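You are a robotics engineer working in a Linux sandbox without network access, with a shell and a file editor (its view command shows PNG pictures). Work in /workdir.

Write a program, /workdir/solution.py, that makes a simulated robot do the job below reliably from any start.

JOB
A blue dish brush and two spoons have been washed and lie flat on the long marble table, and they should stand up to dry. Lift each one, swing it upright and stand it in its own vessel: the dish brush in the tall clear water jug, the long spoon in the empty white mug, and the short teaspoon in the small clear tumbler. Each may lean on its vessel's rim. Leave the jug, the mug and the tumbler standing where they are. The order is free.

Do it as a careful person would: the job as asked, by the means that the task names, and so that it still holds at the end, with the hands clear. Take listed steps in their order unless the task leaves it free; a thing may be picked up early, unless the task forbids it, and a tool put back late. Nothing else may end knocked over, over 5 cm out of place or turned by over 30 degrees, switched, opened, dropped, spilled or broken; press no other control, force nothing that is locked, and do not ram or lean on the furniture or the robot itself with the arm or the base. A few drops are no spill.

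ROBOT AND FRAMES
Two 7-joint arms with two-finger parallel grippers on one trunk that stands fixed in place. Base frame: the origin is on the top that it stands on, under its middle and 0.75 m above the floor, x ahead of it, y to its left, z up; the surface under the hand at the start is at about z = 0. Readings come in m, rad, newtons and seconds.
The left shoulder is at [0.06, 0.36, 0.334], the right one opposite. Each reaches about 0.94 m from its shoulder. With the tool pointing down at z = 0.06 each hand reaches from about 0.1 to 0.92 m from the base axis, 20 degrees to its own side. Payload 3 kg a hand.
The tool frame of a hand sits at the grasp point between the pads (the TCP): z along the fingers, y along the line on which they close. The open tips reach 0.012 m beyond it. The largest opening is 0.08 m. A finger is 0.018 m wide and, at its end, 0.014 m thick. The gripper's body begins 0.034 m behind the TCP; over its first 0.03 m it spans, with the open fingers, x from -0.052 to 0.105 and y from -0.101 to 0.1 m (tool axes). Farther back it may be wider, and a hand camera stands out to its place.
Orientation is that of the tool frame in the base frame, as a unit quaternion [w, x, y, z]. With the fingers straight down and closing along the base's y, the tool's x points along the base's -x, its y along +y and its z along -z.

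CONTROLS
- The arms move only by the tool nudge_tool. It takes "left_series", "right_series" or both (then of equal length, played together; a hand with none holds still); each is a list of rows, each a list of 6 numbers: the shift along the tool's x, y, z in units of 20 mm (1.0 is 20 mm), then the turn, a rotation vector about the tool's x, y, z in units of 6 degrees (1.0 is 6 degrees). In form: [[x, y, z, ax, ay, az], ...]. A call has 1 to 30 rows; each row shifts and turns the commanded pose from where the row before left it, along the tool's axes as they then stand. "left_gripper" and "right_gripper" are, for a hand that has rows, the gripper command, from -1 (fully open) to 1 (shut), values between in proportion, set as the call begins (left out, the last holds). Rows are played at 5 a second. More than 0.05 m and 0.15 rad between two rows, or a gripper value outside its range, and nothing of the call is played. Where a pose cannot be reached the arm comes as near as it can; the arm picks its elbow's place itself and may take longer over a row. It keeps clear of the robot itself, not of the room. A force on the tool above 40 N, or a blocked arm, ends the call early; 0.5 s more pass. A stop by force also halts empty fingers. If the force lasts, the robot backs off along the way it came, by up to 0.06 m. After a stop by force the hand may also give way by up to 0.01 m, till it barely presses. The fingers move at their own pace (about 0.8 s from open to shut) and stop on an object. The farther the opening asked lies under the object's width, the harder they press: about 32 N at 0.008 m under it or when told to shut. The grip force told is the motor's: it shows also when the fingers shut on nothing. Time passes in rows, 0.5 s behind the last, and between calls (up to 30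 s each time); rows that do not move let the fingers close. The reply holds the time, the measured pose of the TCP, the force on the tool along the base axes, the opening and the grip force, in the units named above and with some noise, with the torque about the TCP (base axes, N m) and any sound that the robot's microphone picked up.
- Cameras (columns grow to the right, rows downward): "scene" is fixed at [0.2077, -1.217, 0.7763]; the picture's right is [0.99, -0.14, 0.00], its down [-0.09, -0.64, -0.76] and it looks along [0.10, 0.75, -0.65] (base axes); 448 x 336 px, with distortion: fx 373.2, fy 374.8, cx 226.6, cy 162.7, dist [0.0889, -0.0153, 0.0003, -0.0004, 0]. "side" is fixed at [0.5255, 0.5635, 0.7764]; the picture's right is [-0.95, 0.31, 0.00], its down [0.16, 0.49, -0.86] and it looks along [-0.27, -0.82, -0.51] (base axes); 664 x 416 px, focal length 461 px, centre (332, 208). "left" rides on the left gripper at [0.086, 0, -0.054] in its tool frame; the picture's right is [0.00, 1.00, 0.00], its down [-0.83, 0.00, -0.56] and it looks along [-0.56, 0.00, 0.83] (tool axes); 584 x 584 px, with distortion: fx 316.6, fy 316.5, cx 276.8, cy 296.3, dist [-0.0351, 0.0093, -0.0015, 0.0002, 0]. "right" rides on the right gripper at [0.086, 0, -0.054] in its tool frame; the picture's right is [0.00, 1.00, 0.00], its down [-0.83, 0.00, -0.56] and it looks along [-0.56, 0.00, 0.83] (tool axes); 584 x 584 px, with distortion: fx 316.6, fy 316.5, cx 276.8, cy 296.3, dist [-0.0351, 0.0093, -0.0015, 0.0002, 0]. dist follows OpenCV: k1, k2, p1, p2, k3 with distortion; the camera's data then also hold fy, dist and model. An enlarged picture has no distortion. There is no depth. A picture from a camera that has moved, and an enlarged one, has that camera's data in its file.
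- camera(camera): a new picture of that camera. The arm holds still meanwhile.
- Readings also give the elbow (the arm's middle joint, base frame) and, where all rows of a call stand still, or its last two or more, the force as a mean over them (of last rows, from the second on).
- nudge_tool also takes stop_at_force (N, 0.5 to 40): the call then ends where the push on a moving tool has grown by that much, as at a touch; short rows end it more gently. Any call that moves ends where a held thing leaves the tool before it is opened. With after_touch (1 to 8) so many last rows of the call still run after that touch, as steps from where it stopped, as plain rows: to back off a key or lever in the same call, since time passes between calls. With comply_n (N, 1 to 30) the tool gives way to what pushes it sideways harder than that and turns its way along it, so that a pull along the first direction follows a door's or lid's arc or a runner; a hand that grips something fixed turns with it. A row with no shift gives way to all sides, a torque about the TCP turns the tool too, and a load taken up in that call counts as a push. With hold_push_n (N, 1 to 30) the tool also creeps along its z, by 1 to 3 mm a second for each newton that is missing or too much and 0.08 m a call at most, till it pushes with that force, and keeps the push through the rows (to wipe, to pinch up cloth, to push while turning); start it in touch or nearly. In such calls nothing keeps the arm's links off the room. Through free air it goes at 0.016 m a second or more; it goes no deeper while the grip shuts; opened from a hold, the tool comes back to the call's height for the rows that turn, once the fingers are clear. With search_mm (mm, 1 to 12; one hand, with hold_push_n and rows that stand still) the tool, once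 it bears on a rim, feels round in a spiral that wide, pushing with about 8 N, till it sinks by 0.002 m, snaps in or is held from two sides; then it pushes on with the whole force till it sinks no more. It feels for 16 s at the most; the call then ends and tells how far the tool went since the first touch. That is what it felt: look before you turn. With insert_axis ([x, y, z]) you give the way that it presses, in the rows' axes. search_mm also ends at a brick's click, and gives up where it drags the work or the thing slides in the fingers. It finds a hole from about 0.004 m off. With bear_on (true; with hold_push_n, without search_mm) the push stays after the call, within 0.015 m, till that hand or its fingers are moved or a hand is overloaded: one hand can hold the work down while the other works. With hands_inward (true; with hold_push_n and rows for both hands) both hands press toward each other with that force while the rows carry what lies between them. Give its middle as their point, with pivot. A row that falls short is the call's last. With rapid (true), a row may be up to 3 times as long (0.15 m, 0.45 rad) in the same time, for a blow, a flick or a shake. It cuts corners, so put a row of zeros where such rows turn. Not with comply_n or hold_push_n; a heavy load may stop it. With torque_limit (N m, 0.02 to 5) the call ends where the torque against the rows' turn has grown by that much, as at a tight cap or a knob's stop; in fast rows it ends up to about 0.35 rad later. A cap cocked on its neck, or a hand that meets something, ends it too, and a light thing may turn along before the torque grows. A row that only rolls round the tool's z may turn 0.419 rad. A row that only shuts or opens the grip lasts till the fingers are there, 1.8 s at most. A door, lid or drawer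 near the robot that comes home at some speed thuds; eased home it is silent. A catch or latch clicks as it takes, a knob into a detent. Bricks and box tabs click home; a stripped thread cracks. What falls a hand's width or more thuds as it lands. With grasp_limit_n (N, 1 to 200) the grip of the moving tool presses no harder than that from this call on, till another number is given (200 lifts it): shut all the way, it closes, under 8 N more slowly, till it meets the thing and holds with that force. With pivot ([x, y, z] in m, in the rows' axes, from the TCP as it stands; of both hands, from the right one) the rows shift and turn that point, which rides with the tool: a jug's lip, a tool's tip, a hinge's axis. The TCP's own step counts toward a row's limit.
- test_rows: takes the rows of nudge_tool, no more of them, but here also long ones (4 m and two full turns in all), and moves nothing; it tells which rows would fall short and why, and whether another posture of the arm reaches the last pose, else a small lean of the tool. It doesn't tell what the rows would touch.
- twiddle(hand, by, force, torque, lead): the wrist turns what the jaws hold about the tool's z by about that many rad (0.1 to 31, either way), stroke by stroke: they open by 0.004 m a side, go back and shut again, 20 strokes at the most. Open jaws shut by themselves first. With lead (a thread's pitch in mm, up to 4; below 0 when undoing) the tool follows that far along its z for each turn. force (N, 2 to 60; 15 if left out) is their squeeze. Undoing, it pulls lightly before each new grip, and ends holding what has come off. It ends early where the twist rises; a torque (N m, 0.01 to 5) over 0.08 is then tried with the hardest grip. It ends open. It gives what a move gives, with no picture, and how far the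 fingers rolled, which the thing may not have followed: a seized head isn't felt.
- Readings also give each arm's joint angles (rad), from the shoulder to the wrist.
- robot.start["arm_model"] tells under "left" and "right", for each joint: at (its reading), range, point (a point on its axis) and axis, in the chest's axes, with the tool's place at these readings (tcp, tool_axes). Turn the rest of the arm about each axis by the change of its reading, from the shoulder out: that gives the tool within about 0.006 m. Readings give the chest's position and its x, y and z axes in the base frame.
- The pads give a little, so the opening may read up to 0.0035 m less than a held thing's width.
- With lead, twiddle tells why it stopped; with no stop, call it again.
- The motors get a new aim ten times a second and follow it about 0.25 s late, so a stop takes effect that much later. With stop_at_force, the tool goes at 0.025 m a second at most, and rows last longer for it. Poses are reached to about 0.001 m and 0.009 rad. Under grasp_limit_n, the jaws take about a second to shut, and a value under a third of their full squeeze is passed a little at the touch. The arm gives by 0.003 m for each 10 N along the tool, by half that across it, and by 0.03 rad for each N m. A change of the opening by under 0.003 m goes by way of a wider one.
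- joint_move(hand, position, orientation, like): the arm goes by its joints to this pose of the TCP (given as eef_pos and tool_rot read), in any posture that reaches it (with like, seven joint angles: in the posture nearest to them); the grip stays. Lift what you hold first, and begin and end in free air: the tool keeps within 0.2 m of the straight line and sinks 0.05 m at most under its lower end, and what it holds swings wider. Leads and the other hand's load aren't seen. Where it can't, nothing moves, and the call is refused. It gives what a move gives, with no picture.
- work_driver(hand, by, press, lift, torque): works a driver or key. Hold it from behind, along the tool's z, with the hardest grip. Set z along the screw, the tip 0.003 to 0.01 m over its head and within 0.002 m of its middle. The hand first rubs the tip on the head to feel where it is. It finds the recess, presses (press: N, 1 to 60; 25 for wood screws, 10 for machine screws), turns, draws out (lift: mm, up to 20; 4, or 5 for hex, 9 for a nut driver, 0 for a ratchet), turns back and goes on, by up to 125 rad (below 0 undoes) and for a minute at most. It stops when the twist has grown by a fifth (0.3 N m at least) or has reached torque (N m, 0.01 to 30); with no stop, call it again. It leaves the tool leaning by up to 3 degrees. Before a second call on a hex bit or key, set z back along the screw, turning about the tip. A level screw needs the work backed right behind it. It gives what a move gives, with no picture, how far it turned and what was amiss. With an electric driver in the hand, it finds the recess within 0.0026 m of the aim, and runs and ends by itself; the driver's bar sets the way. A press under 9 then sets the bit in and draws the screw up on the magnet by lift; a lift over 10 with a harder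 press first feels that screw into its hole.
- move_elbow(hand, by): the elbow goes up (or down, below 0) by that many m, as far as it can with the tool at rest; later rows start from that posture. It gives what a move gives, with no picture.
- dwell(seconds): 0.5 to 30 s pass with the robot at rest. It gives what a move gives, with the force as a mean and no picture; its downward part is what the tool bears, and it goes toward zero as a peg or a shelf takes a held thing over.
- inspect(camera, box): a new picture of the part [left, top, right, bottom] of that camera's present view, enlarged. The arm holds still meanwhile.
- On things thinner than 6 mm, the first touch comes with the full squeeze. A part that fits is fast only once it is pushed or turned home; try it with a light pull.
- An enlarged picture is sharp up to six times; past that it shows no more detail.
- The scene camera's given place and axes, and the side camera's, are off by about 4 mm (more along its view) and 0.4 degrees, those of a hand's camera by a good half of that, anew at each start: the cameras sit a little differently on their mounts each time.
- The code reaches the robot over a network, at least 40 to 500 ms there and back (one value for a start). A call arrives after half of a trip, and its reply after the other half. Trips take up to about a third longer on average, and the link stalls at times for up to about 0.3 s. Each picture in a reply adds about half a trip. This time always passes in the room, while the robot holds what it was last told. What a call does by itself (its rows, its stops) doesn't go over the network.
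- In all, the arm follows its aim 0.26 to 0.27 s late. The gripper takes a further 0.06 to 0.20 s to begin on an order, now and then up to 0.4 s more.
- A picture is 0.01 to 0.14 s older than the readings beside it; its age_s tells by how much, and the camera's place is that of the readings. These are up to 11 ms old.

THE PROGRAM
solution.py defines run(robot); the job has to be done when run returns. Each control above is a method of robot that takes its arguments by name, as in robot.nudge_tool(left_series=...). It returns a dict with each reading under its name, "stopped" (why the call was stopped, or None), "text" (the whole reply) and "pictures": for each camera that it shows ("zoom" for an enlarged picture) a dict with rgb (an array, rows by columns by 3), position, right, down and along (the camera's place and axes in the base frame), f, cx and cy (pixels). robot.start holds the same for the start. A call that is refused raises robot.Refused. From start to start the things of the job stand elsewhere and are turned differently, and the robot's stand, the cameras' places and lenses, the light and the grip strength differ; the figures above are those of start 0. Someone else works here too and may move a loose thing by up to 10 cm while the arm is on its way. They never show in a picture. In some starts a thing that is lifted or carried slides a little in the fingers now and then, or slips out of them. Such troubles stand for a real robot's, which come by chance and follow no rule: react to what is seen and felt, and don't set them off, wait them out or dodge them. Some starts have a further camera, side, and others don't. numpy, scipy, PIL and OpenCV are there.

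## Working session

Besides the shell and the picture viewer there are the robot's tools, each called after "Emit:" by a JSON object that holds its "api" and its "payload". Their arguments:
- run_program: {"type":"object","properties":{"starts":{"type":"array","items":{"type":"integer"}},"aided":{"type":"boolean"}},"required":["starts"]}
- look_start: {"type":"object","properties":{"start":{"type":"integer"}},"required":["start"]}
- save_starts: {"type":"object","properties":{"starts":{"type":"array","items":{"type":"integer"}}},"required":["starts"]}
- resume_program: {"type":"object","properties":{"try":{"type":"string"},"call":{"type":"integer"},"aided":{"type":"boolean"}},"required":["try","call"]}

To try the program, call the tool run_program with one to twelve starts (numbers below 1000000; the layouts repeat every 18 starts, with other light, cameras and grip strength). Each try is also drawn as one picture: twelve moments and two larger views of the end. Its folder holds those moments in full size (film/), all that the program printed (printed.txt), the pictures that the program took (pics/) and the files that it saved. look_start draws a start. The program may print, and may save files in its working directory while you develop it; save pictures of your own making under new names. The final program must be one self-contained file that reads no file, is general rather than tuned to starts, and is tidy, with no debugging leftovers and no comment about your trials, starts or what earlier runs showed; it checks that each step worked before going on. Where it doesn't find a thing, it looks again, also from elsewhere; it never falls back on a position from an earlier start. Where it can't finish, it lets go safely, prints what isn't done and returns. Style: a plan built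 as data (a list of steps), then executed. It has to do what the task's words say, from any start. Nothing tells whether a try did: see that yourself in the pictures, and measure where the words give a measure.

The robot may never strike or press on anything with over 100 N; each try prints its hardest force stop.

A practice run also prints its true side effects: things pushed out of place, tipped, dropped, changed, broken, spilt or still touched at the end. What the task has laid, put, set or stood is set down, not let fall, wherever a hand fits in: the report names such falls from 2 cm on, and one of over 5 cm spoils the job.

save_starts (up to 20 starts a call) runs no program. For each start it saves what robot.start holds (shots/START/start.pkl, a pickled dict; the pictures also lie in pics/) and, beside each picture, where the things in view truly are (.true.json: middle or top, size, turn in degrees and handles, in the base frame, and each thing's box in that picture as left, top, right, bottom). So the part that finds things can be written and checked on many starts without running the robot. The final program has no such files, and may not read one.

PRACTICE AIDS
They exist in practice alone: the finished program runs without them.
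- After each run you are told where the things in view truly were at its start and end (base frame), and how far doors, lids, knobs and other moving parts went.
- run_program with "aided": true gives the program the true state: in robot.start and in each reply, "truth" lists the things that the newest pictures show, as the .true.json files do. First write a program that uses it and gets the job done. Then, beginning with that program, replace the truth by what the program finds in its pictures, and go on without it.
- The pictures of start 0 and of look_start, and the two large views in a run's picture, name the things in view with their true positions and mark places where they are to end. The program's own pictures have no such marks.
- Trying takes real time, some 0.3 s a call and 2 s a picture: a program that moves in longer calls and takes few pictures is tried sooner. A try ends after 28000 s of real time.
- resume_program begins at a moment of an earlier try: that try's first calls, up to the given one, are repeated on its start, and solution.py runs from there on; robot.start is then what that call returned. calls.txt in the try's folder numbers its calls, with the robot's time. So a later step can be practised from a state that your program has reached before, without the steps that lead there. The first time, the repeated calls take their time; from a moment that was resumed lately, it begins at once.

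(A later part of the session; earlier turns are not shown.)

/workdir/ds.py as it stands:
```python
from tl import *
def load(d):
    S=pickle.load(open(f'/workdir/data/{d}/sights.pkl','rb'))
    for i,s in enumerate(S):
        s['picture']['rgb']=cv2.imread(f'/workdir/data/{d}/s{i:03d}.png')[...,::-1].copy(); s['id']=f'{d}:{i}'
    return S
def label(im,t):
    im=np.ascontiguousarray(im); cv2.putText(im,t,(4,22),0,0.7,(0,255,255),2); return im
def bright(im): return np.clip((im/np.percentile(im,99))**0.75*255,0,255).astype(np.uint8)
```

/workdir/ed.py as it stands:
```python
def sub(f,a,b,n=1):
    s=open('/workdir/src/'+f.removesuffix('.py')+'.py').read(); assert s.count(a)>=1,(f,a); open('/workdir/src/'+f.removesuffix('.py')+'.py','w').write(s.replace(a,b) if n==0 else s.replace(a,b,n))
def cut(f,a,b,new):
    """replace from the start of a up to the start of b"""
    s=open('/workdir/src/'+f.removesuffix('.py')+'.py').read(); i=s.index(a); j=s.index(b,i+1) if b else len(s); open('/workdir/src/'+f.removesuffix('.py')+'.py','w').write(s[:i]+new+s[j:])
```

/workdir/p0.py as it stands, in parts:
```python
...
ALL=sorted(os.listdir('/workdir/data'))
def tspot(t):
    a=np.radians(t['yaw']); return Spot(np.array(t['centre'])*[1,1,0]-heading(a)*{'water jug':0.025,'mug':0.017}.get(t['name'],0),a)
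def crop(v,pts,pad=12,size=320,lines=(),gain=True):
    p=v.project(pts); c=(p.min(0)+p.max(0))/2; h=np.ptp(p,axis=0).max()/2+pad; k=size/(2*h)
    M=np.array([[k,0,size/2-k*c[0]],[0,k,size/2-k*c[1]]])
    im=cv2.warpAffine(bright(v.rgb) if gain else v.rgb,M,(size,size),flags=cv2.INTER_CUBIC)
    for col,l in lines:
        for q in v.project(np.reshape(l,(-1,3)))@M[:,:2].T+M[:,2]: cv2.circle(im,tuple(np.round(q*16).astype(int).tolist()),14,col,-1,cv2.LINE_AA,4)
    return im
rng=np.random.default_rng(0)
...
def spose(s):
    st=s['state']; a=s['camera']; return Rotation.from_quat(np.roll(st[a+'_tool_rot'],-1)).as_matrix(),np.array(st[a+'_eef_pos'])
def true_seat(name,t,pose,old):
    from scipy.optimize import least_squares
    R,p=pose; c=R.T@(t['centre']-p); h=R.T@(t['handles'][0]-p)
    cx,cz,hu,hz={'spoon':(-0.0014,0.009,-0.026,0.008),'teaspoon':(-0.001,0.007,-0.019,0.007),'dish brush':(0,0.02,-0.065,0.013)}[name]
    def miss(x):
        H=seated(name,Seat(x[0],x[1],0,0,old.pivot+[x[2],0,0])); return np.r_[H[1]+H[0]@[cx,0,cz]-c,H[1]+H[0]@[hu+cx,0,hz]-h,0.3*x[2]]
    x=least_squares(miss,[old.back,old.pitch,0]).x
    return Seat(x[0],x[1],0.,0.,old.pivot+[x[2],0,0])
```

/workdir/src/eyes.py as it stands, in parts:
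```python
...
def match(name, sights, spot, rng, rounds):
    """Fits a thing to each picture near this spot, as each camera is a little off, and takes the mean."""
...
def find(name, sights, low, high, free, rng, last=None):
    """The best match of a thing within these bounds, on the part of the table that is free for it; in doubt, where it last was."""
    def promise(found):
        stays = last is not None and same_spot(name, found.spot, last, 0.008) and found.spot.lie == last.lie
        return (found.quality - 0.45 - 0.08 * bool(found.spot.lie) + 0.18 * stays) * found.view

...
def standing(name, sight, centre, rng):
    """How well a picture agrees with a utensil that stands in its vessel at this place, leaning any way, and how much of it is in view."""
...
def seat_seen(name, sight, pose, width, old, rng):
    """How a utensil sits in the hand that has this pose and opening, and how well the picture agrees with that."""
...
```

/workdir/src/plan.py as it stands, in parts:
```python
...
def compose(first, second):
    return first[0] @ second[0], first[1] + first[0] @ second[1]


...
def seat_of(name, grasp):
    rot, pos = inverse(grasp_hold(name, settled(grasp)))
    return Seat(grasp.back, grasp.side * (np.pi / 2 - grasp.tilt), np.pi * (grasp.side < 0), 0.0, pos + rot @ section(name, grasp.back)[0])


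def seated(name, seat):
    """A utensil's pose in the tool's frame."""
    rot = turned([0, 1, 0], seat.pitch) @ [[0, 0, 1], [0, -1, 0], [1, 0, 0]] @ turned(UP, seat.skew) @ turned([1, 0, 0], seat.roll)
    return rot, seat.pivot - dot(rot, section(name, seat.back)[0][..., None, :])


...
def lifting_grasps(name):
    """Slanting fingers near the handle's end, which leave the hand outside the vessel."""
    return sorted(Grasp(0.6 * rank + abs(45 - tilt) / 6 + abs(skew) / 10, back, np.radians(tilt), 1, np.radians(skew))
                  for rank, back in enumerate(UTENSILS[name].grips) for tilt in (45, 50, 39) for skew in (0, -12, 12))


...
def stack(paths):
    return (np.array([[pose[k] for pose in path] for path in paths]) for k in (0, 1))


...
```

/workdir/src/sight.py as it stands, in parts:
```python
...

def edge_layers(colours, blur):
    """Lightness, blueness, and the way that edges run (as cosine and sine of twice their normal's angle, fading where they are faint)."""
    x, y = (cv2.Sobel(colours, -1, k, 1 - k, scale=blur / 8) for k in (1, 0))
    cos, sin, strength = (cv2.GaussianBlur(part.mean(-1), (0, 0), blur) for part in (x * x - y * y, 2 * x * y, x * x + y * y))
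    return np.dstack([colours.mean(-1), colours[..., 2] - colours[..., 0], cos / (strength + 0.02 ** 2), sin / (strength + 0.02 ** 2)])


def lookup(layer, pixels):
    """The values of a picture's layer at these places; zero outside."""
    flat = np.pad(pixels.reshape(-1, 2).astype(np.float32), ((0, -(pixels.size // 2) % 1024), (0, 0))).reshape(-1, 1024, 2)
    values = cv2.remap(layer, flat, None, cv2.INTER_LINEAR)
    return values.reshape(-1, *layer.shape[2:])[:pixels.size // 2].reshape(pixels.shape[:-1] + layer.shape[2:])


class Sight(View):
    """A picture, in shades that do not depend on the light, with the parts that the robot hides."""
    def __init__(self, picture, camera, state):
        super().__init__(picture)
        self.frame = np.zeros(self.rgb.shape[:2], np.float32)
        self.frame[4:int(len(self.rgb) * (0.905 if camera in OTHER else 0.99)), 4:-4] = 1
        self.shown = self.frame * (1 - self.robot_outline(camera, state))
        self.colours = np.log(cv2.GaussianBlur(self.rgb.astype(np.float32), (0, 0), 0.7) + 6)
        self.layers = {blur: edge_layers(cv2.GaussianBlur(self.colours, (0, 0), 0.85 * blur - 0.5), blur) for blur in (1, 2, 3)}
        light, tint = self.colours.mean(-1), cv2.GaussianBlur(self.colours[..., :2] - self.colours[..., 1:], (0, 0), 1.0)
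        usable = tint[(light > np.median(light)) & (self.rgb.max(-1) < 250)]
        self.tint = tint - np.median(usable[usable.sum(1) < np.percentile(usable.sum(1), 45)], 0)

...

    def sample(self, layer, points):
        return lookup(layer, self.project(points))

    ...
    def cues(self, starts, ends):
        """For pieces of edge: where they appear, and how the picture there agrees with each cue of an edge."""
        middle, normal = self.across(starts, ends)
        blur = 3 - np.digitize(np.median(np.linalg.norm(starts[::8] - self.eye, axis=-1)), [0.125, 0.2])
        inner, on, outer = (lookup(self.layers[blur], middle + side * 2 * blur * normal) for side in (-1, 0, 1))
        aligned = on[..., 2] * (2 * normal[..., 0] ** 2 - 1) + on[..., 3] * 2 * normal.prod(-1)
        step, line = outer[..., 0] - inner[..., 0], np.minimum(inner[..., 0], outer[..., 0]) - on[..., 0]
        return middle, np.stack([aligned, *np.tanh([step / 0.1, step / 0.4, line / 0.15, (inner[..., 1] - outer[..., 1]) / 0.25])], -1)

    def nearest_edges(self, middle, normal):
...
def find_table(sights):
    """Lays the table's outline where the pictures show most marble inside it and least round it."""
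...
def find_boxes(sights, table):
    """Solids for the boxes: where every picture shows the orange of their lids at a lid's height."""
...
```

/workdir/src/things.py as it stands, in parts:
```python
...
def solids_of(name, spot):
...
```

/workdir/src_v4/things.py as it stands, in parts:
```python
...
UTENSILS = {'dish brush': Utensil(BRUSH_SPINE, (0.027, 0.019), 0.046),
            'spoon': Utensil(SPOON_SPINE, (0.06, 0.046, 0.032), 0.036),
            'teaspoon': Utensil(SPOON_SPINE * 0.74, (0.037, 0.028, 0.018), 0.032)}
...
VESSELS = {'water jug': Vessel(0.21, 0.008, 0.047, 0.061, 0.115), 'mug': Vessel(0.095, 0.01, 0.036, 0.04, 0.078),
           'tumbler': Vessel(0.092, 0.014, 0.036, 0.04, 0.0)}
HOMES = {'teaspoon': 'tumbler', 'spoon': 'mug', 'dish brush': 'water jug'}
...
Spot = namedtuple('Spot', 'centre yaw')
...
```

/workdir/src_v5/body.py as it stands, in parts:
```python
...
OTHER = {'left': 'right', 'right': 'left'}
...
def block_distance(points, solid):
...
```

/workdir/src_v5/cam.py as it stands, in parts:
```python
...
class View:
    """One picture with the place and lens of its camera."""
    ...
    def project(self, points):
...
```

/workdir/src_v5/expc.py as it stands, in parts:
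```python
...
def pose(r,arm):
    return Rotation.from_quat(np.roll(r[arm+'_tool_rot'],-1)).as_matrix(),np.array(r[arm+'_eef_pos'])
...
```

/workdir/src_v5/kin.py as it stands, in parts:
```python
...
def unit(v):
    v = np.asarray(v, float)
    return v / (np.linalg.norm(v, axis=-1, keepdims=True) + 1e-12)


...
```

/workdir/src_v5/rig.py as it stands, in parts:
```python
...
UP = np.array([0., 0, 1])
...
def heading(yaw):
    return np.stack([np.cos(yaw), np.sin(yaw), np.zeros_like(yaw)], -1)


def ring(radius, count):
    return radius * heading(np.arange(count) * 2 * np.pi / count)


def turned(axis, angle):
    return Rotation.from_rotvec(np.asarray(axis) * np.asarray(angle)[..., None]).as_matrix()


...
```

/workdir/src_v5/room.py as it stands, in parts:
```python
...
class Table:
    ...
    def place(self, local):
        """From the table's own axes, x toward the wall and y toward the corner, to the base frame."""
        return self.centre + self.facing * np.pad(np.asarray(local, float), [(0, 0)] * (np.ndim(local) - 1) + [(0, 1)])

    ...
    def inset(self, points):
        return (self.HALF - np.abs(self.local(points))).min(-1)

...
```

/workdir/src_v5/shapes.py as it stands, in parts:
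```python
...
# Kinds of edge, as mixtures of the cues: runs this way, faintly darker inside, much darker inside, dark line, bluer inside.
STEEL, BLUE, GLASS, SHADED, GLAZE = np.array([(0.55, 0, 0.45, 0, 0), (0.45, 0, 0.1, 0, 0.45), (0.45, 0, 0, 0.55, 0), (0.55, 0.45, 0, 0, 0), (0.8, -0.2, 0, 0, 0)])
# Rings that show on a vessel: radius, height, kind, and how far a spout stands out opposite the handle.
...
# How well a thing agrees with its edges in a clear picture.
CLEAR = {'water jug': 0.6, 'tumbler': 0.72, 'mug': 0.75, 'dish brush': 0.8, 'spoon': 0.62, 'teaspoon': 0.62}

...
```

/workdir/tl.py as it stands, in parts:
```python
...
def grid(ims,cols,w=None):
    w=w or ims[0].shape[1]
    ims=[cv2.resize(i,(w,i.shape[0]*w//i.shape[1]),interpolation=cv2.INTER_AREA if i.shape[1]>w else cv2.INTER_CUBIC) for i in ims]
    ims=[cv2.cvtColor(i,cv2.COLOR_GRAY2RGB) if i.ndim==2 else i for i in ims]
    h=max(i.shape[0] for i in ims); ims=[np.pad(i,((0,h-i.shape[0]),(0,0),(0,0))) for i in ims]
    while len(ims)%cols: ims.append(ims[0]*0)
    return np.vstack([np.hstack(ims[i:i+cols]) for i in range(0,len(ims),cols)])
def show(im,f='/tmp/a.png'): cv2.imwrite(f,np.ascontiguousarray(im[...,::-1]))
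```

View /tmp/a.png

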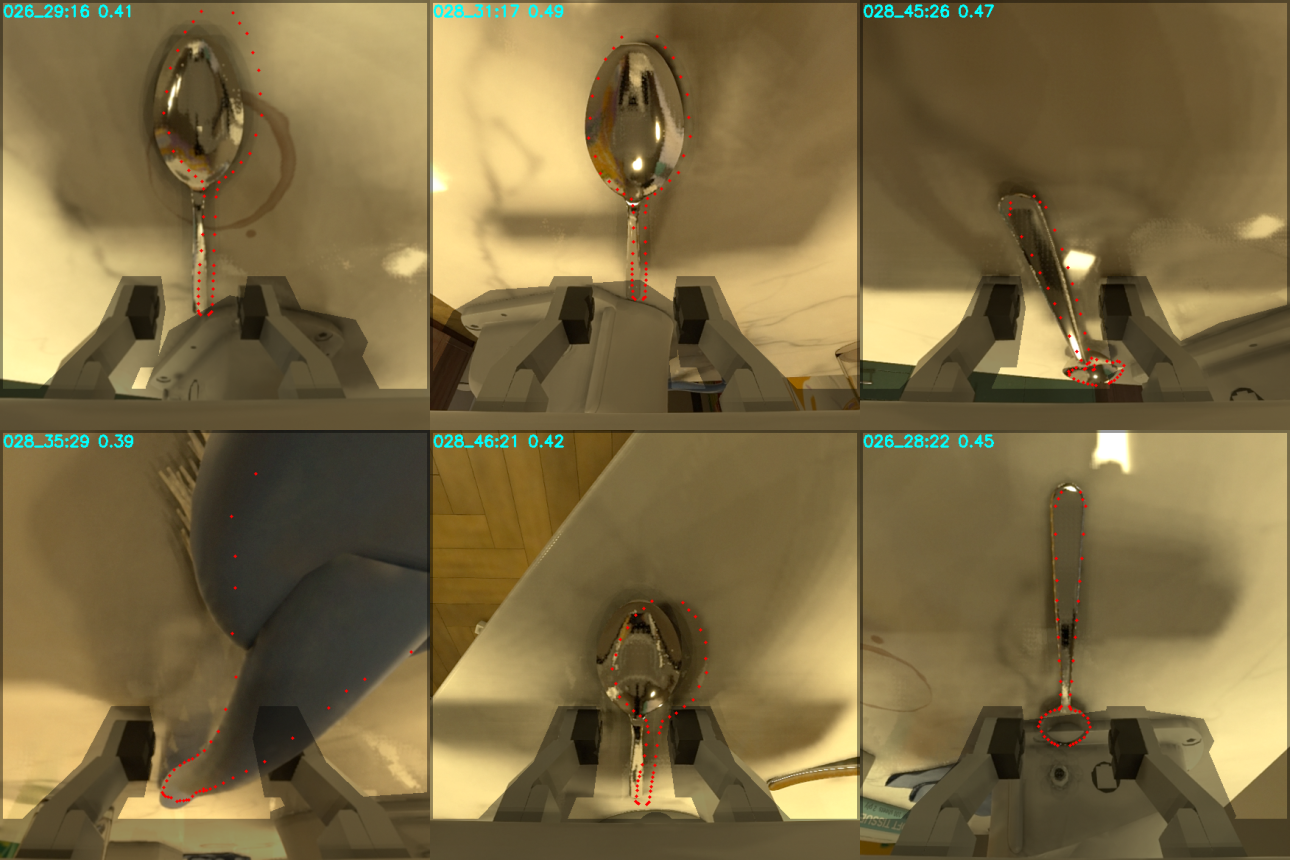

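```bash
cd /workdir && export OMP_NUM_THREADS=1 && cat > p15.py <<'EOF'
from p0 import *
import p0
G=Sight.__init__.__globals__
def layers(colours,pre,scale,pool,thr):
    c=cv2.GaussianBlur(colours,(0,0),pre)
    x,y=(cv2.Sobel(c,-1,k,1-k,scale=scale/8) for k in(1,0))
    cos,sin,st=(cv2.GaussianBlur(p.mean(-1),(0,0),pool) for p in(x*x-y*y,2*x*y,x*x+y*y))
    c=cv2.GaussianBlur(colours,(0,0),0.85*pool-0.5)
    return np.dstack([c.mean(-1),c[...,2]-c[...,0],cos/(st+thr**2),sin/(st+thr**2)])
V={'now':(lambda b:(0.85*b-0.5,b,b,0.02),0.45),'fine':(lambda b:(0.35,1,b,0.02),0.45),'fine25':(lambda b:(0.35,1,b,0.02),0.25),'fine10':(lambda b:(0.35,1,b,0.02),0.1),'fine25t3':(lambda b:(0.35,1,b,0.03),0.25),'mid25':(lambda b:(0.35*b,b**.5,b,0.03),0.25)}
res={k:[] for k in V}
for d in [d for d in ALL if d[:3] in('026','028')][int(sys.argv[1])::2]:
    S=load(d)
    for i,s in enumerate(S):
        if s['why'][1] not in('take','shift','drag') or s['task']=='dish brush': continue
        name=s['task']; t=s['truth'][name]; tr=tspot(t); v=Sight(s['picture'],s['camera'],s['state'])
        if t['tilt']>50: continue
        g=Spot(tr.centre+np.r_[rng.normal(0,0.003,2),0],tr.yaw+rng.normal(0,0.03)); sh=Spot(g.centre+heading(tr.yaw+np.pi/2*rng.choice([-1,1]))*0.04,g.yaw)
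        for k,(f,w) in V.items():
            v.layers={b:layers(v.colours,*f(b)) for b in(1,2,3)}; G['STEEL'][:]=(1-w,0,w,0,0)
            m=match(name,[v],g,rng,5); fm=match(name,[v],sh,rng,5); e=(m.spot.centre-tr.centre)@turned(UP,tr.yaw)*1000
            res[k].append((spose(s)[1][2],m.quality,fm.quality,e[0],e[1],(np.degrees(m.spot.yaw-tr.yaw)+180)%360-180))
pickle.dump(res,open('/tmp/r%s.pkl'%sys.argv[1],'wb'))
EOF
cat > p15b.py <<'EOF'
import pickle,numpy as np
np.set_printoptions(precision=2,suppress=True,linewidth=200)
R=[pickle.load(open('/tmp/r%d.pkl'%k,'rb')) for k in(0,1)]
for lo,hi in((0,.04),(.04,.09),(.09,1)):
  for k in R[0]:
    A=np.array(R[0][k]+R[1][k]); A=A[(A[:,0]>lo)&(A[:,0]<=hi)]
    print(hi,'%-9s'%k,len(A),'q',np.percentile(A[:,1],(0,3,10,50)),'f',np.percentile(A[:,2],(50,90,100)),'rms',np.sqrt((A[:,3:]**2).mean(0)))
EOF
(timeout 570 python3 p15.py 0 & timeout 570 python3 p15.py 1; wait); python3 p15b.py
```

```text
0.04 now       96 q [0.18 0.37 0.53 0.91] f [-0.01  0.06  0.47] rms [3.2  2.12 1.27]
0.04 fine      96 q [0.28 0.36 0.49 0.85] f [-0.02  0.02  0.44] rms [3.26 2.11 1.12]
0.04 fine25    96 q [0.41 0.52 0.62 0.9 ] f [-0.01  0.04  0.37] rms [2.56 1.73 0.89]
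0.04 fine10    96 q [0.42 0.62 0.75 0.97] f [-0.    0.05  0.33] rms [2.37 1.73 0.82]
0.04 fine25t3  96 q [0.2  0.46 0.58 0.86] f [-0.01  0.02  0.33] rms [2.67 1.7  0.99]
0.04 mid25     96 q [0.37 0.52 0.62 0.91] f [-0.    0.05  0.37] rms [2.82 1.72 0.85]
0.09 now       137 q [0.41 0.49 0.62 0.94] f [-0.03  0.02  0.13] rms [2.67 2.32 1.19]
0.09 fine      137 q [0.34 0.52 0.61 0.91] f [-0.03  0.01  0.08] rms [2.62 2.23 1.18]
0.09 fine25    137 q [0.04 0.63 0.71 0.96] f [-0.01  0.02  0.32] rms [2.07 1.86 1.01]
0.09 fine10    137 q [0.03 0.74 0.81 0.99] f [-0.01  0.03  0.55] rms [2.06 1.73 0.89]
0.09 fine25t3  137 q [0.03 0.6  0.67 0.92] f [-0.01  0.01  0.26] rms [2.05 1.74 0.89]
0.09 mid25     137 q [0.04 0.59 0.7  0.94] f [-0.01  0.02  0.26] rms [2.14 1.81 1.01]
1 now       57 q [0.6  0.77 0.85 1.03] f [-0.02  0.02  0.06] rms [1.23 1.68 0.86]
1 fine      57 q [0.6  0.74 0.85 1.03] f [-0.01  0.02  0.19] rms [1.26 1.65 0.85]
1 fine25    57 q [0.71 0.83 0.9  1.07] f [-0.01  0.06  0.15] rms [1.36 1.75 0.83]
1 fine10    57 q [0.77 0.88 0.97 1.12] f [-0.01  0.09  0.24] rms [1.55 1.76 0.84]
1 fine25t3  57 q [0.65 0.77 0.86 1.05] f [-0.01  0.03  0.07] rms [1.33 1.72 0.8 ]
1 mid25     57 q [0.68 0.8  0.86 1.05] f [-0.01  0.04  0.17] rms [1.41 1.69 0.79]
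```

```bash
cd /workdir && export OMP_NUM_THREADS=1 && cat > e1.py <<'EOF'
from ed import *
cut('sight',"def edge_layers(","def lookup(",'''def edge_layers(colours, blur):
    """Lightness, blueness, and the way that sharp edges run (as cosine and sine of twice their normal's angle, fading where they are faint)."""
    x, y = (cv2.Sobel(colours, -1, k, 1 - k, scale=1 / 8) for k in (1, 0))
    cos, sin, strength = (cv2.GaussianBlur(part.mean(-1), (0, 0), blur) for part in (x * x - y * y, 2 * x * y, x * x + y * y))
    soft = cv2.GaussianBlur(colours, (0, 0), 0.85 * blur - 0.5)
    return np.dstack([soft.mean(-1), soft[..., 2] - soft[..., 0], cos / (strength + 0.02 ** 2), sin / (strength + 0.02 ** 2)])


''')
sub('sight',"edge_layers(cv2.GaussianBlur(self.colours, (0, 0), 0.85 * blur - 0.5), blur)","edge_layers(self.colours, blur)")
sub('shapes',"(0.55, 0, 0.45, 0, 0)","(0.85, 0, 0.15, 0, 0)")
sub('shapes',"'spoon': 0.62, 'teaspoon': 0.62","'spoon': 0.7, 'teaspoon': 0.7")
EOF
python3 e1.py; cat > p7.py <<'EOF'
from p0 import *
G=Sight.__init__.__globals__
w=float(os.environ.get('W',0.15)); G['STEEL'][:]=(1-w,0,w,0,0); only=os.environ.get('ONLY')
for d in (sys.argv[2:] or ALL[int(sys.argv[1])::2]):
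    S=load(d); ss=[s for s in S if 'survey' in s['why'] and s['camera'] in OTHER]
    V=[Sight(s['picture'],s['camera'],s['state']) for s in ss]; T=find_table(V+[Sight(s['picture'],s['camera'],s['state']) for s in S[:4] if s['camera'] not in OTHER])
    c=T.place(np.array([[-0.38,-0.7],[0.38,0.28]]))[:,:2]; out=[]; t0=time.time(); known=[b for b in find_boxes(V,T) if b[4:6].min()>0.05]
    for name in ['water jug','tumbler','mug','dish brush','spoon','teaspoon']:
        tr=tspot(ss[-1]['truth'][name]) if name in ss[-1]['truth'] else tspot(S[-1]['truth'][name])
        free=lambda cells: np.min([block_distance(cells,k) for k in known]+[T.inset(cells)+0.03],0)>0.004
        if only and only not in name: known+=solids_of(name,tr); continue
        m=find(name,V,c.min(0),c.max(0),free,rng); known+=solids_of(name,tr)
        b=find(name,V,c.min(0),c.max(0),free,rng)
        e=np.linalg.norm(m.spot.centre-tr.centre)*1000
        txt='%.2f/%.1f e%.0f'%(m.quality,m.view,e)+('' if name in('mug','tumbler') else ',%.0f'%((np.degrees(m.spot.yaw-tr.yaw)+180)%360-180))
        if e>12: t=match(name,V,tr,rng,4); txt='!'+txt+'(%.2f/%.1f)'%(t.quality,t.view)
        out.append('%s f%.2f/%.1f'%(txt,b.quality,b.view))
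    print(d[4:],'|'.join('%-22s'%o.replace('0.','.') for o in out),'%.0fs'%(time.time()-t0),flush=True)
EOF
(timeout 570 python3 p7.py 0 > /tmp/o0 & timeout 570 python3 p7.py 1 >/tmp/o1; wait); cat /tmp/o0 /tmp/o1
```

```text
18 1.32/2.0 e1,2 f.80/.8 |1.05/3.7 e1 f1.06/3.7 |1.07/2.1 e1 f.63/3.3  |.96/1.8 e5,-1 f.96/1.8|1.04/2.9 e6,-1 f.62/2.8|1.06/2.8 e3,0 f.78/.8  38s
22 .98/1.5 e2,-156 f.95/.7|1.20/3.2 e1 f.44/.3   |1.01/2.1 e4 f.69/3.1  |.98/3.0 e2,0 f.98/3.0 |1.01/1.6 e2,0 f.58/2.4|1.02/2.3 e2,0 f.54/2.8 39s
19 .98/1.0 e3,-38 f.64/3.3|1.08/4.4 e2 f1.08/4.4 |.97/1.4 e1 f.52/.3    |1.05/3.6 e2,-1 f.25/.8|.93/2.3 e2,-0 f.62/.7 |!.73/1.6 e225,-98(.73/.5) f.73/1.6 41s
25 .93/1.3 e2,-15 f.71/.9|.86/3.1 e2 f.87/3.1   |.98/3.6 e2 f.68/2.6   |.93/2.2 e2,1 f.06/.4  |1.03/3.0 e1,-0 f.69/2.4|1.01/2.7 e2,0 f.68/1.9 37s
19 .99/1.0 e3,-18 f.65/3.3|1.08/4.4 e2 f.27/.2   |.96/1.4 e1 f.52/.3    |1.05/3.6 e2,-1 f.34/1.9|.94/2.3 e2,-1 f.62/.7 |!.72/1.6 e225,-97(.68/.5) f.72/1.6 39s
26 1.16/1.5 e2,-0 f.71/.5|1.13/2.9 e0 f.01/.1   |1.05/2.7 e2 f.63/2.9  |1.03/2.8 e2,-1 f1.03/2.8|1.08/2.8 e1,0 f.58/2.8|.99/2.9 e0,-0 f.63/1.9 36s
29 1.21/1.8 e2,-3 f.77/.9|1.08/2.5 e3 f1.07/2.5 |.90/1.3 e4 f.62/2.2   |!.37/.7 e900,-124(.96/2.4) f.36/.7|1.00/2.0 e3,-2 f.47/1.5|!.72/.9 e643,48(.84/2.8) f.63/.9 33s
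32 1.10/2.1 e3,-36 f.82/.4|1.05/4.3 e1 f1.05/4.3 |1.06/2.8 e2 f.63/3.6  |.96/3.2 e2,1 f.96/3.2 |1.07/2.6 e4,1 f.64/3.5|.89/2.6 e2,-0 f.61/3.4 40s
26 1.15/1.5 e2,-1 f.71/.5|1.14/2.9 e0 f.34/.3   |1.04/2.7 e1 f.63/2.8  |1.03/2.8 e2,-0 f1.03/2.8|1.10/2.8 e1,0 f.59/2.9|1.01/2.9 e1,-0 f.64/1.9 40s
31 1.16/2.9 e3,-18 f1.01/.9|1.02/4.3 e1 f1.02/4.3 |1.03/3.9 e2 f.59/4.2  |.92/3.1 e3,0 f.28/.9  |.96/2.8 e0,-1 f.79/.8 |.86/2.3 e2,-1 f.77/.8  42s
39 1.29/2.6 e1,-1 f.65/3.2|1.11/3.9 e2 f1.11/3.9 |1.13/3.0 e1 f.67/3.7  |.94/3.7 e3,-0 f.00/.1 |.85/2.7 e3,0 f.73/3.4 |.99/2.2 e2,0 f.57/4.0  37s
42 1.01/1.6 e2,-2 f.80/.3|.91/4.1 e1 f.91/4.1   |.96/2.6 e1 f.55/3.8   |1.00/2.9 e2,0 f.33/2.0|1.00/3.3 e2,-1 f.72/2.9|.90/.9 e1,0 f.58/2.4   38s
46 1.29/2.9 e1,-1 f.67/.9|1.01/4.1 e2 f1.00/4.1 |1.02/2.7 e0 f.62/3.6  |.90/2.7 e1,-0 f.36/1.1|.92/1.7 e1,-1 f.65/2.9|.96/1.6 e4,-0 f.60/2.6 38s
21 1.24/2.6 e1,-1 f.72/.9|1.09/3.2 e1 f1.09/3.2 |1.07/2.5 e2 f.66/2.9  |.95/4.0 e2,-0 f.40/.2 |.88/2.9 e3,-0 f.65/2.0|1.06/2.1 e2,-1 f.59/4.7 39s
23 1.37/2.2 e3,1 f.73/.7 |1.04/4.1 e1 f1.04/4.1 |.95/3.1 e2 f.46/.8    |.98/3.0 e1,-0 f.06/.3 |.94/2.5 e3,-1 f.94/2.5|1.03/4.5 e2,-1 f.62/1.7 39s
24 !.72/3.2 e344,-163(1.03/1.1) f.73/3.2|1.09/4.2 e3 f.40/.3   |.97/2.0 e3 f.63/3.5   |.99/3.7 e3,-0 f.18/.8 |1.06/2.9 e3,-0 f.71/3.6|!.60/2.1 e689,22(.96/1.5) f.61/2.0 42s
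27 1.03/1.3 e0,-14 f1.16/.5|1.03/3.3 e2 f.47/.4   |1.06/1.4 e2 f.64/3.0  |1.05/2.2 e3,0 f.43/1.4|.80/1.8 e1,1 f.72/2.0 |!.67/1.9 e309,-58(.85/.8) f.61/2.0 36s
20 1.31/2.2 e1,-1 f.79/.6|.87/1.5 e2 f.87/1.5   |1.09/2.3 e1 f.64/1.1  |.97/2.5 e4,0 f.28/.6  |.93/2.7 e2,-0 f.58/.9 |!.74/.8 e666,158(.86/.5) f.74/.8 33s
28 1.24/2.9 e3,-1 f.72/.9|1.05/3.8 e4 f1.05/3.8 |1.03/2.7 e4 f.59/3.5  |.91/2.5 e2,-0 f.21/.4 |.94/1.5 e2,1 f.79/1.2 |1.01/1.5 e3,-1 f.61/3.4 36s
31 1.15/2.9 e3,-12 f1.01/.9|1.01/4.3 e1 f1.01/4.3 |1.03/4.0 e3 f.59/4.3  |.93/3.1 e3,0 f.29/.9  |.93/2.8 e2,-0 f.79/.7 |.84/2.3 e4,-1 f.79/.8  38s
33 1.13/2.3 e3,-1 f1.03/.6|1.06/3.9 e1 f1.06/3.9 |1.03/2.7 e2 f.62/3.5  |.94/2.4 e4,-1 f.52/2.4|.96/3.5 e2,-0 f.71/1.8|.92/1.9 e1,1 f.66/2.0  40s
30 1.17/2.6 e3,-4 f.90/.7|1.07/3.8 e1 f.45/.3   |1.13/2.8 e1 f.66/3.3  |.98/2.7 e1,-0 f.98/2.7|1.00/2.1 e1,-1 f.51/3.4|.78/1.6 e2,-0 f.57/1.7 38s
35 .86/1.7 e3,11 f.89/.7 |.88/3.6 e2 f-.00/.1   |1.09/2.5 e3 f.64/3.1  |.98/2.4 e2,-0 f.98/2.4|1.09/2.5 e0,-1 f.69/1.7|!.67/2.0 e454,24(.76/1.9) f.67/2.0 42s
40 !.86/.3 e955,-173(1.06/1.3) f.86/.3|1.12/4.7 e2 f1.12/4.7 |.99/2.5 e1 f.65/4.3   |.98/2.7 e6,0 f.98/2.7 |.99/2.8 e3,-1 f.59/1.9|.85/2.5 e3,-1 f.67/1.8 36s
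45 1.07/.9 e1,-19 f.83/1.0|.96/3.2 e2 f.96/3.2   |1.06/1.1 e2 f.60/3.0  |.99/2.3 e4,0 f.99/2.3 |.97/2.8 e4,1 f.89/.6  |!.64/2.2 e317,-56(.84/.8) f.64/2.2 34s
51 1.21/1.7 e0,2 f.96/.5 |1.07/3.3 e2 f1.07/3.3 |.92/2.3 e3 f.64/3.1   |.95/2.2 e4,-1 f.53/2.2|1.00/3.7 e3,-1 f.67/2.4|1.06/2.2 e2,1 f.59/1.9 35s
```

```bash
cd /workdir && export OMP_NUM_THREADS=1 && cat > p16.py <<'EOF'
from p0 import *
ims=[]
a=np.linspace(-1,1,11)*np.pi/2
H={'mug':np.c_[0.038+0.031*np.cos(a),0*a,0.05+0.028*np.sin(a)],'water jug':np.c_[0.052+0.05*np.cos(a),0*a,0.115+0.06*np.sin(a)]}
for name in H:
  n=0
  for d in ['028_54','028_39','028_46','028_31','028_51','028_42','028_35','028_70','028_26','028_30']:
    best=[]
    for s in load(d):
        if s['camera'] not in OTHER or name not in s['truth'] or s['why'][1] in('bring','lower','release'): continue
        tr=tspot(s['truth'][name]); v=View(s['picture']); P=tr.centre+H[name]@turned(UP,tr.yaw).T; p=v.project(P); ray=P[5]-v.eye
        if (p>40).all() and (p[:,0]<540).all() and (p[:,1]<400).all(): best.append((np.linalg.norm(ray)-0.15*abs(unit(ray)@heading(tr.yaw+np.pi/2)),v,P,tr))
    if best and n<8:
        _,v,P,tr=min(best,key=lambda b:b[0]); n+=1
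        ims.append(crop(v,np.vstack([P,tr.centre+ring(.04,8)+VESSELS[name].top*UP]),8,320,[((255,0,0),P)]))
show(grid(ims,4,320))
EOF
python3 p16.py
```

```text
(no output)
```

View /tmp/a.png

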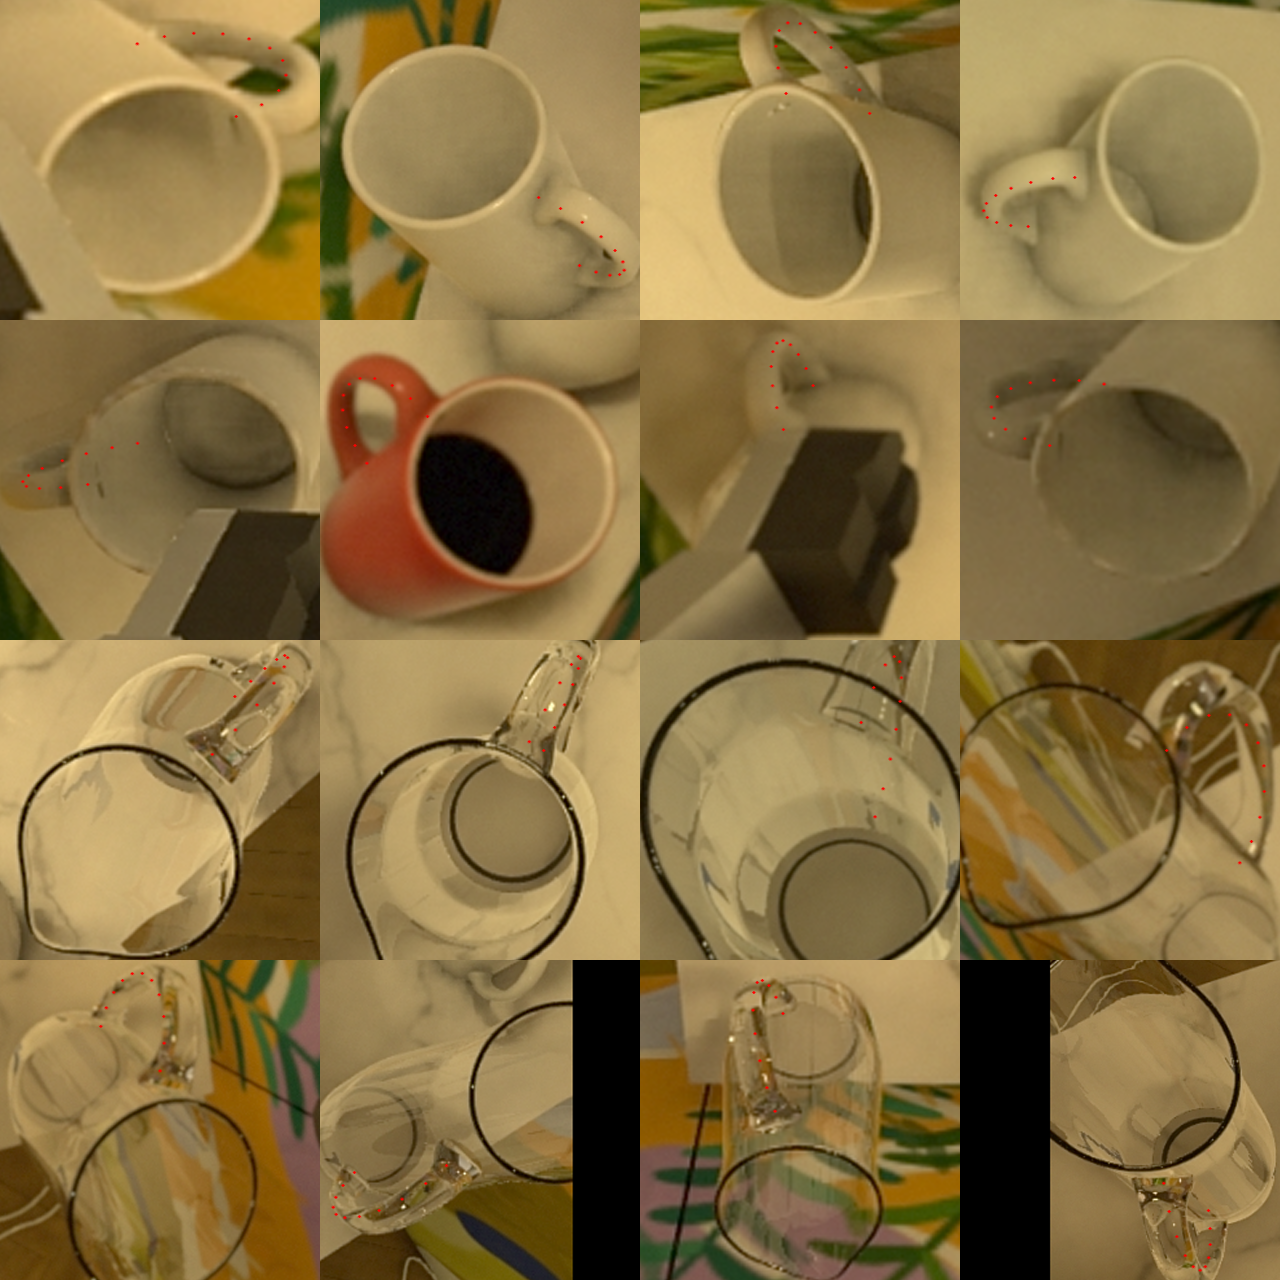

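```bash
cd /workdir && export OMP_NUM_THREADS=1 && cat > e1.py <<'EOF'
from ed import *
sub('shapes',"(0.85, 0, 0.15, 0, 0)","(0.55, 0, 0.45, 0, 0)")
sub('shapes',"'water jug': 0.6,","'water jug': 0.7,")
sub('shapes',"'spoon': 0.7, 'teaspoon': 0.7","'spoon': 0.66, 'teaspoon': 0.66")
sub('sight',"        return middle, np.stack([aligned, *np.tanh([step / 0.1, step / 0.4, line / 0.15, (inner[..., 1] - outer[..., 1]) / 0.25])], -1)\n",
"""        faint, dark, line, blue = np.tanh([step / 0.1, step / 0.4, line / 0.15, (inner[..., 1] - outer[..., 1]) / 0.25])
        return middle, np.stack([aligned, faint, dark + 0.35 * (blur - 1) * (aligned - dark), line, blue], -1)
""")
sub('sight',"how the picture there agrees with each cue of an edge.","how the picture there agrees with each cue. From close by, sharpness tells more than shade.")
sub('sight',"    def sample(self","""    def hide(self, outline):
        corners = [self.project(outline).round().astype(np.int32)]
        cv2.polylines(cv2.fillPoly(self.shown, corners, 0), corners, True, 0, 12)

    def sample(self""")
sub('eyes',"found.quality - 0.45 -","found.quality - 0.55 -")
EOF
python3 e1.py; cat > p17.py <<'EOF'
from p0 import *
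res=[]; ok=lambda c:np.ones(c.shape[:2],bool)
for d in [d for d in ALL if d[:3] in('028',)][int(sys.argv[1])::2]:
    S=load(d); seat=None
    for i,s in enumerate(S):
        if s['why'][1] not in('bring','lower','release'): continue
        name=s['task']; vs=HOMES[name]; tr=tspot(s['truth'][vs]); t=s['truth'][name]; v=Sight(s['picture'],s['camera'],s['state']); pose=spose(s)
        if np.linalg.norm(tr.centre-pose[1]*[1,1,0])>0.3: print('far',s['id']); continue
        if s['why'][1]=='release':
            t0=time.time(); q,sh=standing(name,v,tr.centre,rng); f=standing(name,v,tr.centre+0.13*np.cross(UP,unit(v.axes[:,2]*[1,1,0])),rng); m=match(vs,[v],tr,rng,5)
            res.append((s['id'],'release',vs,q,sh,m.quality,m.view,*f)); continue
        if s['why'][1]=='bring':
            g=lifting_grasps(name)[0]; ts=true_seat(name,t,pose,seat_of(name,g)); back=min(UTENSILS[name].grips,key=lambda b:abs(b-ts.back))
            seat,sq=seat_seen(name,v,pose,s['state'][s['camera']+'_grip_width'],seat_of(name,g._replace(back=back)),rng)
        P=compose(pose,seated(name,seat)); v.hide(corners(v,name,P[0][None],P[1][None]))
        g=Spot(tr.centre+np.r_[rng.normal(0,0.003,2),0],tr.yaw+rng.normal(0,0.1)); m=find(vs,[v],g.centre[:2]-0.03,g.centre[:2]+0.03,ok,rng,g)
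        f=max((match(vs,[v],Spot(tr.centre+by,tr.yaw),rng,5) for by in ring(0.04,6)),key=lambda m:m.quality*m.view)
        res.append((s['id'],s['why'][1],vs,m.quality,m.view,1000*np.linalg.norm(m.spot.centre-tr.centre),sq,f.quality,f.view))
pickle.dump(res,open('/tmp/r%s.pkl'%sys.argv[1],'wb'))
EOF
cat > p17b.py <<'EOF'
import pickle,numpy as np
R=sum((pickle.load(open('/tmp/r%d.pkl'%k,'rb')) for k in(0,1)),[])
for w in('bring','lower','release'):
  for n in('tumbler','mug','water jug'):
    A=[r for r in R if r[1]==w and r[2]==n]
    print(w,n,' | '.join((('%s %.2f/%.1f e%.0f f%.2f'%(r[0][4:],r[3],r[4],r[5],r[7])) if w!='release' else '%s %.2f/%.1f v%.2f/%.1f f%.2f'%(r[0][4:],*r[3:8])).replace('0.','.') for r in A))
print(np.round(sorted(r[6] for r in R if r[1]=='bring'),2))
EOF
(timeout 570 python3 p17.py 0 & timeout 570 python3 p17.py 1; wait); python3 p17b.py
```

```text
far 028_42:41
bring tumbler 26:17 .86/1.1 e1 f.06 | 26:31 .75/.7 e3 f-.02 | 31:14 .90/1.1 e4 f-.03 | 39:37 .80/.9 e3 f.02 | 42:17 .97/.9 e1 f.12 | 46:30 .74/.9 e2 f-.00 | 54:17 .83/1.1 e1 f.02 | 35:14 .85/1.1 e5 f-.00 | 35:15 .74/1.1 e4 f.05 | 40:14 1.16/1.2 e1 f-.01 | 45:22 .93/1.0 e2 f.04 | 51:17 .79/1.0 e2 f.10 | 70:14 .85/1.2 e3 f-.01
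bring mug 26:24 .65/.6 e3 f.27 | 31:29 .63/.6 e3 f.16 | 39:47 .64/.7 e4 f.34 | 42:27 .61/.6 e1 f.20 | 46:43 .66/.9 e2 f.29 | 54:27 .96/.6 e3 f.26 | 30:17 .89/.5 e4 f.22 | 35:25 .90/.6 e3 f.28 | 40:24 .77/.7 e4 f.24 | 45:32 .89/.7 e4 f.26 | 51:27 .67/.7 e3 f.29 | 70:24 .61/.7 e2 f.17
bring water jug 26:41 .74/.4 e1 f.26 | 31:39 .90/.4 e4 f.19 | 39:27 .77/.5 e2 f.20 | 46:17 .89/.4 e3 f.27 | 54:37 .77/.4 e1 f.13 | 30:31 .96/.5 e1 f.24 | 35:34 .75/.4 e3 f.22 | 40:39 .83/.5 e1 f.23 | 45:42 .79/.4 e3 f.18 | 51:42 .86/.4 e1 f.11 | 51:43 .92/.5 e1 f.32 | 70:34 .86/.4 e3 f.27
lower tumbler 26:32 .93/.8 e3 f.10 | 31:15 .90/1.5 e4 f-.03 | 39:38 1.14/1.1 e3 f-.00 | 42:18 1.07/1.1 e1 f-.03 | 46:31 1.01/1.1 e6 f.11 | 54:18 1.07/.9 e2 f.05 | 35:16 1.03/1.4 e5 f.05 | 40:15 .97/1.2 e1 f.01 | 45:23 .99/1.0 e2 f.08 | 51:18 1.02/1.3 e3 f-.04 | 70:15 .89/1.5 e3 f-.01
lower mug 26:25 .65/1.1 e6 f.21 | 31:30 .68/1.1 e7 f.18 | 39:48 .68/1.2 e3 f.36 | 42:28 .65/1.2 e2 f.44 | 46:44 .77/1.4 e2 f.27 | 54:28 .67/1.2 e2 f.34 | 30:18 .85/1.2 e5 f.27 | 35:26 .71/1.2 e4 f.24 | 40:25 .72/1.3 e2 f.23 | 45:33 .68/1.2 e1 f.22 | 51:28 .67/1.1 e4 f.17 | 70:25 .67/1.3 e4 f.20
lower water jug 26:42 .59/.4 e2 f.10 | 31:40 .76/.4 e4 f.12 | 39:28 .84/.4 e3 f.11 | 46:18 .44/.4 e10 f.16 | 54:38 .55/.4 e2 f.10 | 30:32 .71/.5 e1 f.14 | 35:35 .43/.4 e4 f.07 | 40:40 .67/.5 e4 f-.00 | 45:43 .54/.4 e3 f.13 | 51:44 .78/.5 e0 f.10 | 70:35 .74/.4 e3 f.12
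release tumbler 26:33 1.12/.3 v.66/1.3 f.59 | 31:16 .44/.4 v.60/1.5 f.97 | 39:39 1.19/.4 v.86/1.5 f.40 | 42:19 1.12/.4 v.92/1.5 f.00 | 46:32 1.18/.3 v.67/1.5 f.68 | 54:19 1.14/.4 v.74/1.5 f.24 | 35:17 .58/.1 v.66/1.1 f.37 | 40:16 .73/.4 v.98/1.3 f.43 | 45:24 1.14/.4 v.69/1.5 f.00 | 51:19 1.08/.4 v.83/1.5 f.17 | 70:16 1.23/.4 v1.06/1.5 f.56
release mug 26:26 .81/.4 v.76/1.5 f.00 | 31:31 .94/.5 v.61/1.5 f.32 | 39:49 .58/.4 v.68/1.5 f.00 | 42:29 .93/.4 v.62/1.5 f.52 | 46:45 .67/.4 v.73/1.4 f.32 | 54:29 .70/.4 v.70/1.5 f.52 | 30:19 .94/.4 v1.06/1.5 f.00 | 35:27 1.03/.4 v.95/1.5 f.00 | 40:26 .73/.5 v.76/1.5 f.53 | 45:34 .69/.4 v.82/1.5 f.43 | 51:29 .76/.5 v.63/1.5 f.39 | 70:26 .92/.4 v.86/1.5 f.35
release water jug 26:43 .85/.3 v.53/.7 f.38 | 31:41 .91/.3 v.48/.7 f.00 | 39:29 .70/.2 v.64/.5 f.36 | 46:19 .65/.2 v.24/.5 f.27 | 54:39 .90/.3 v.41/.7 f.34 | 30:33 .77/.3 v.42/.9 f.39 | 35:36 .89/.3 v.31/.7 f.41 | 40:41 .88/.3 v.61/.8 f.56 | 45:44 .94/.3 v.35/.7 f.47 | 51:45 .95/.3 v.43/.9 f.35 | 70:36 .98/.3 v.44/.7 f.00
[0.44 0.54 0.58 0.71 0.72 0.74 0.77 0.77 0.8  0.8  0.82 0.82 0.83 0.84
 0.84 0.84 0.85 0.85 0.85 0.86 0.9  0.92 0.93 0.94 0.94 0.95 0.95 0.95
 0.96 0.97 0.97 0.98 1.   1.01 1.02 1.08 1.14]
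```

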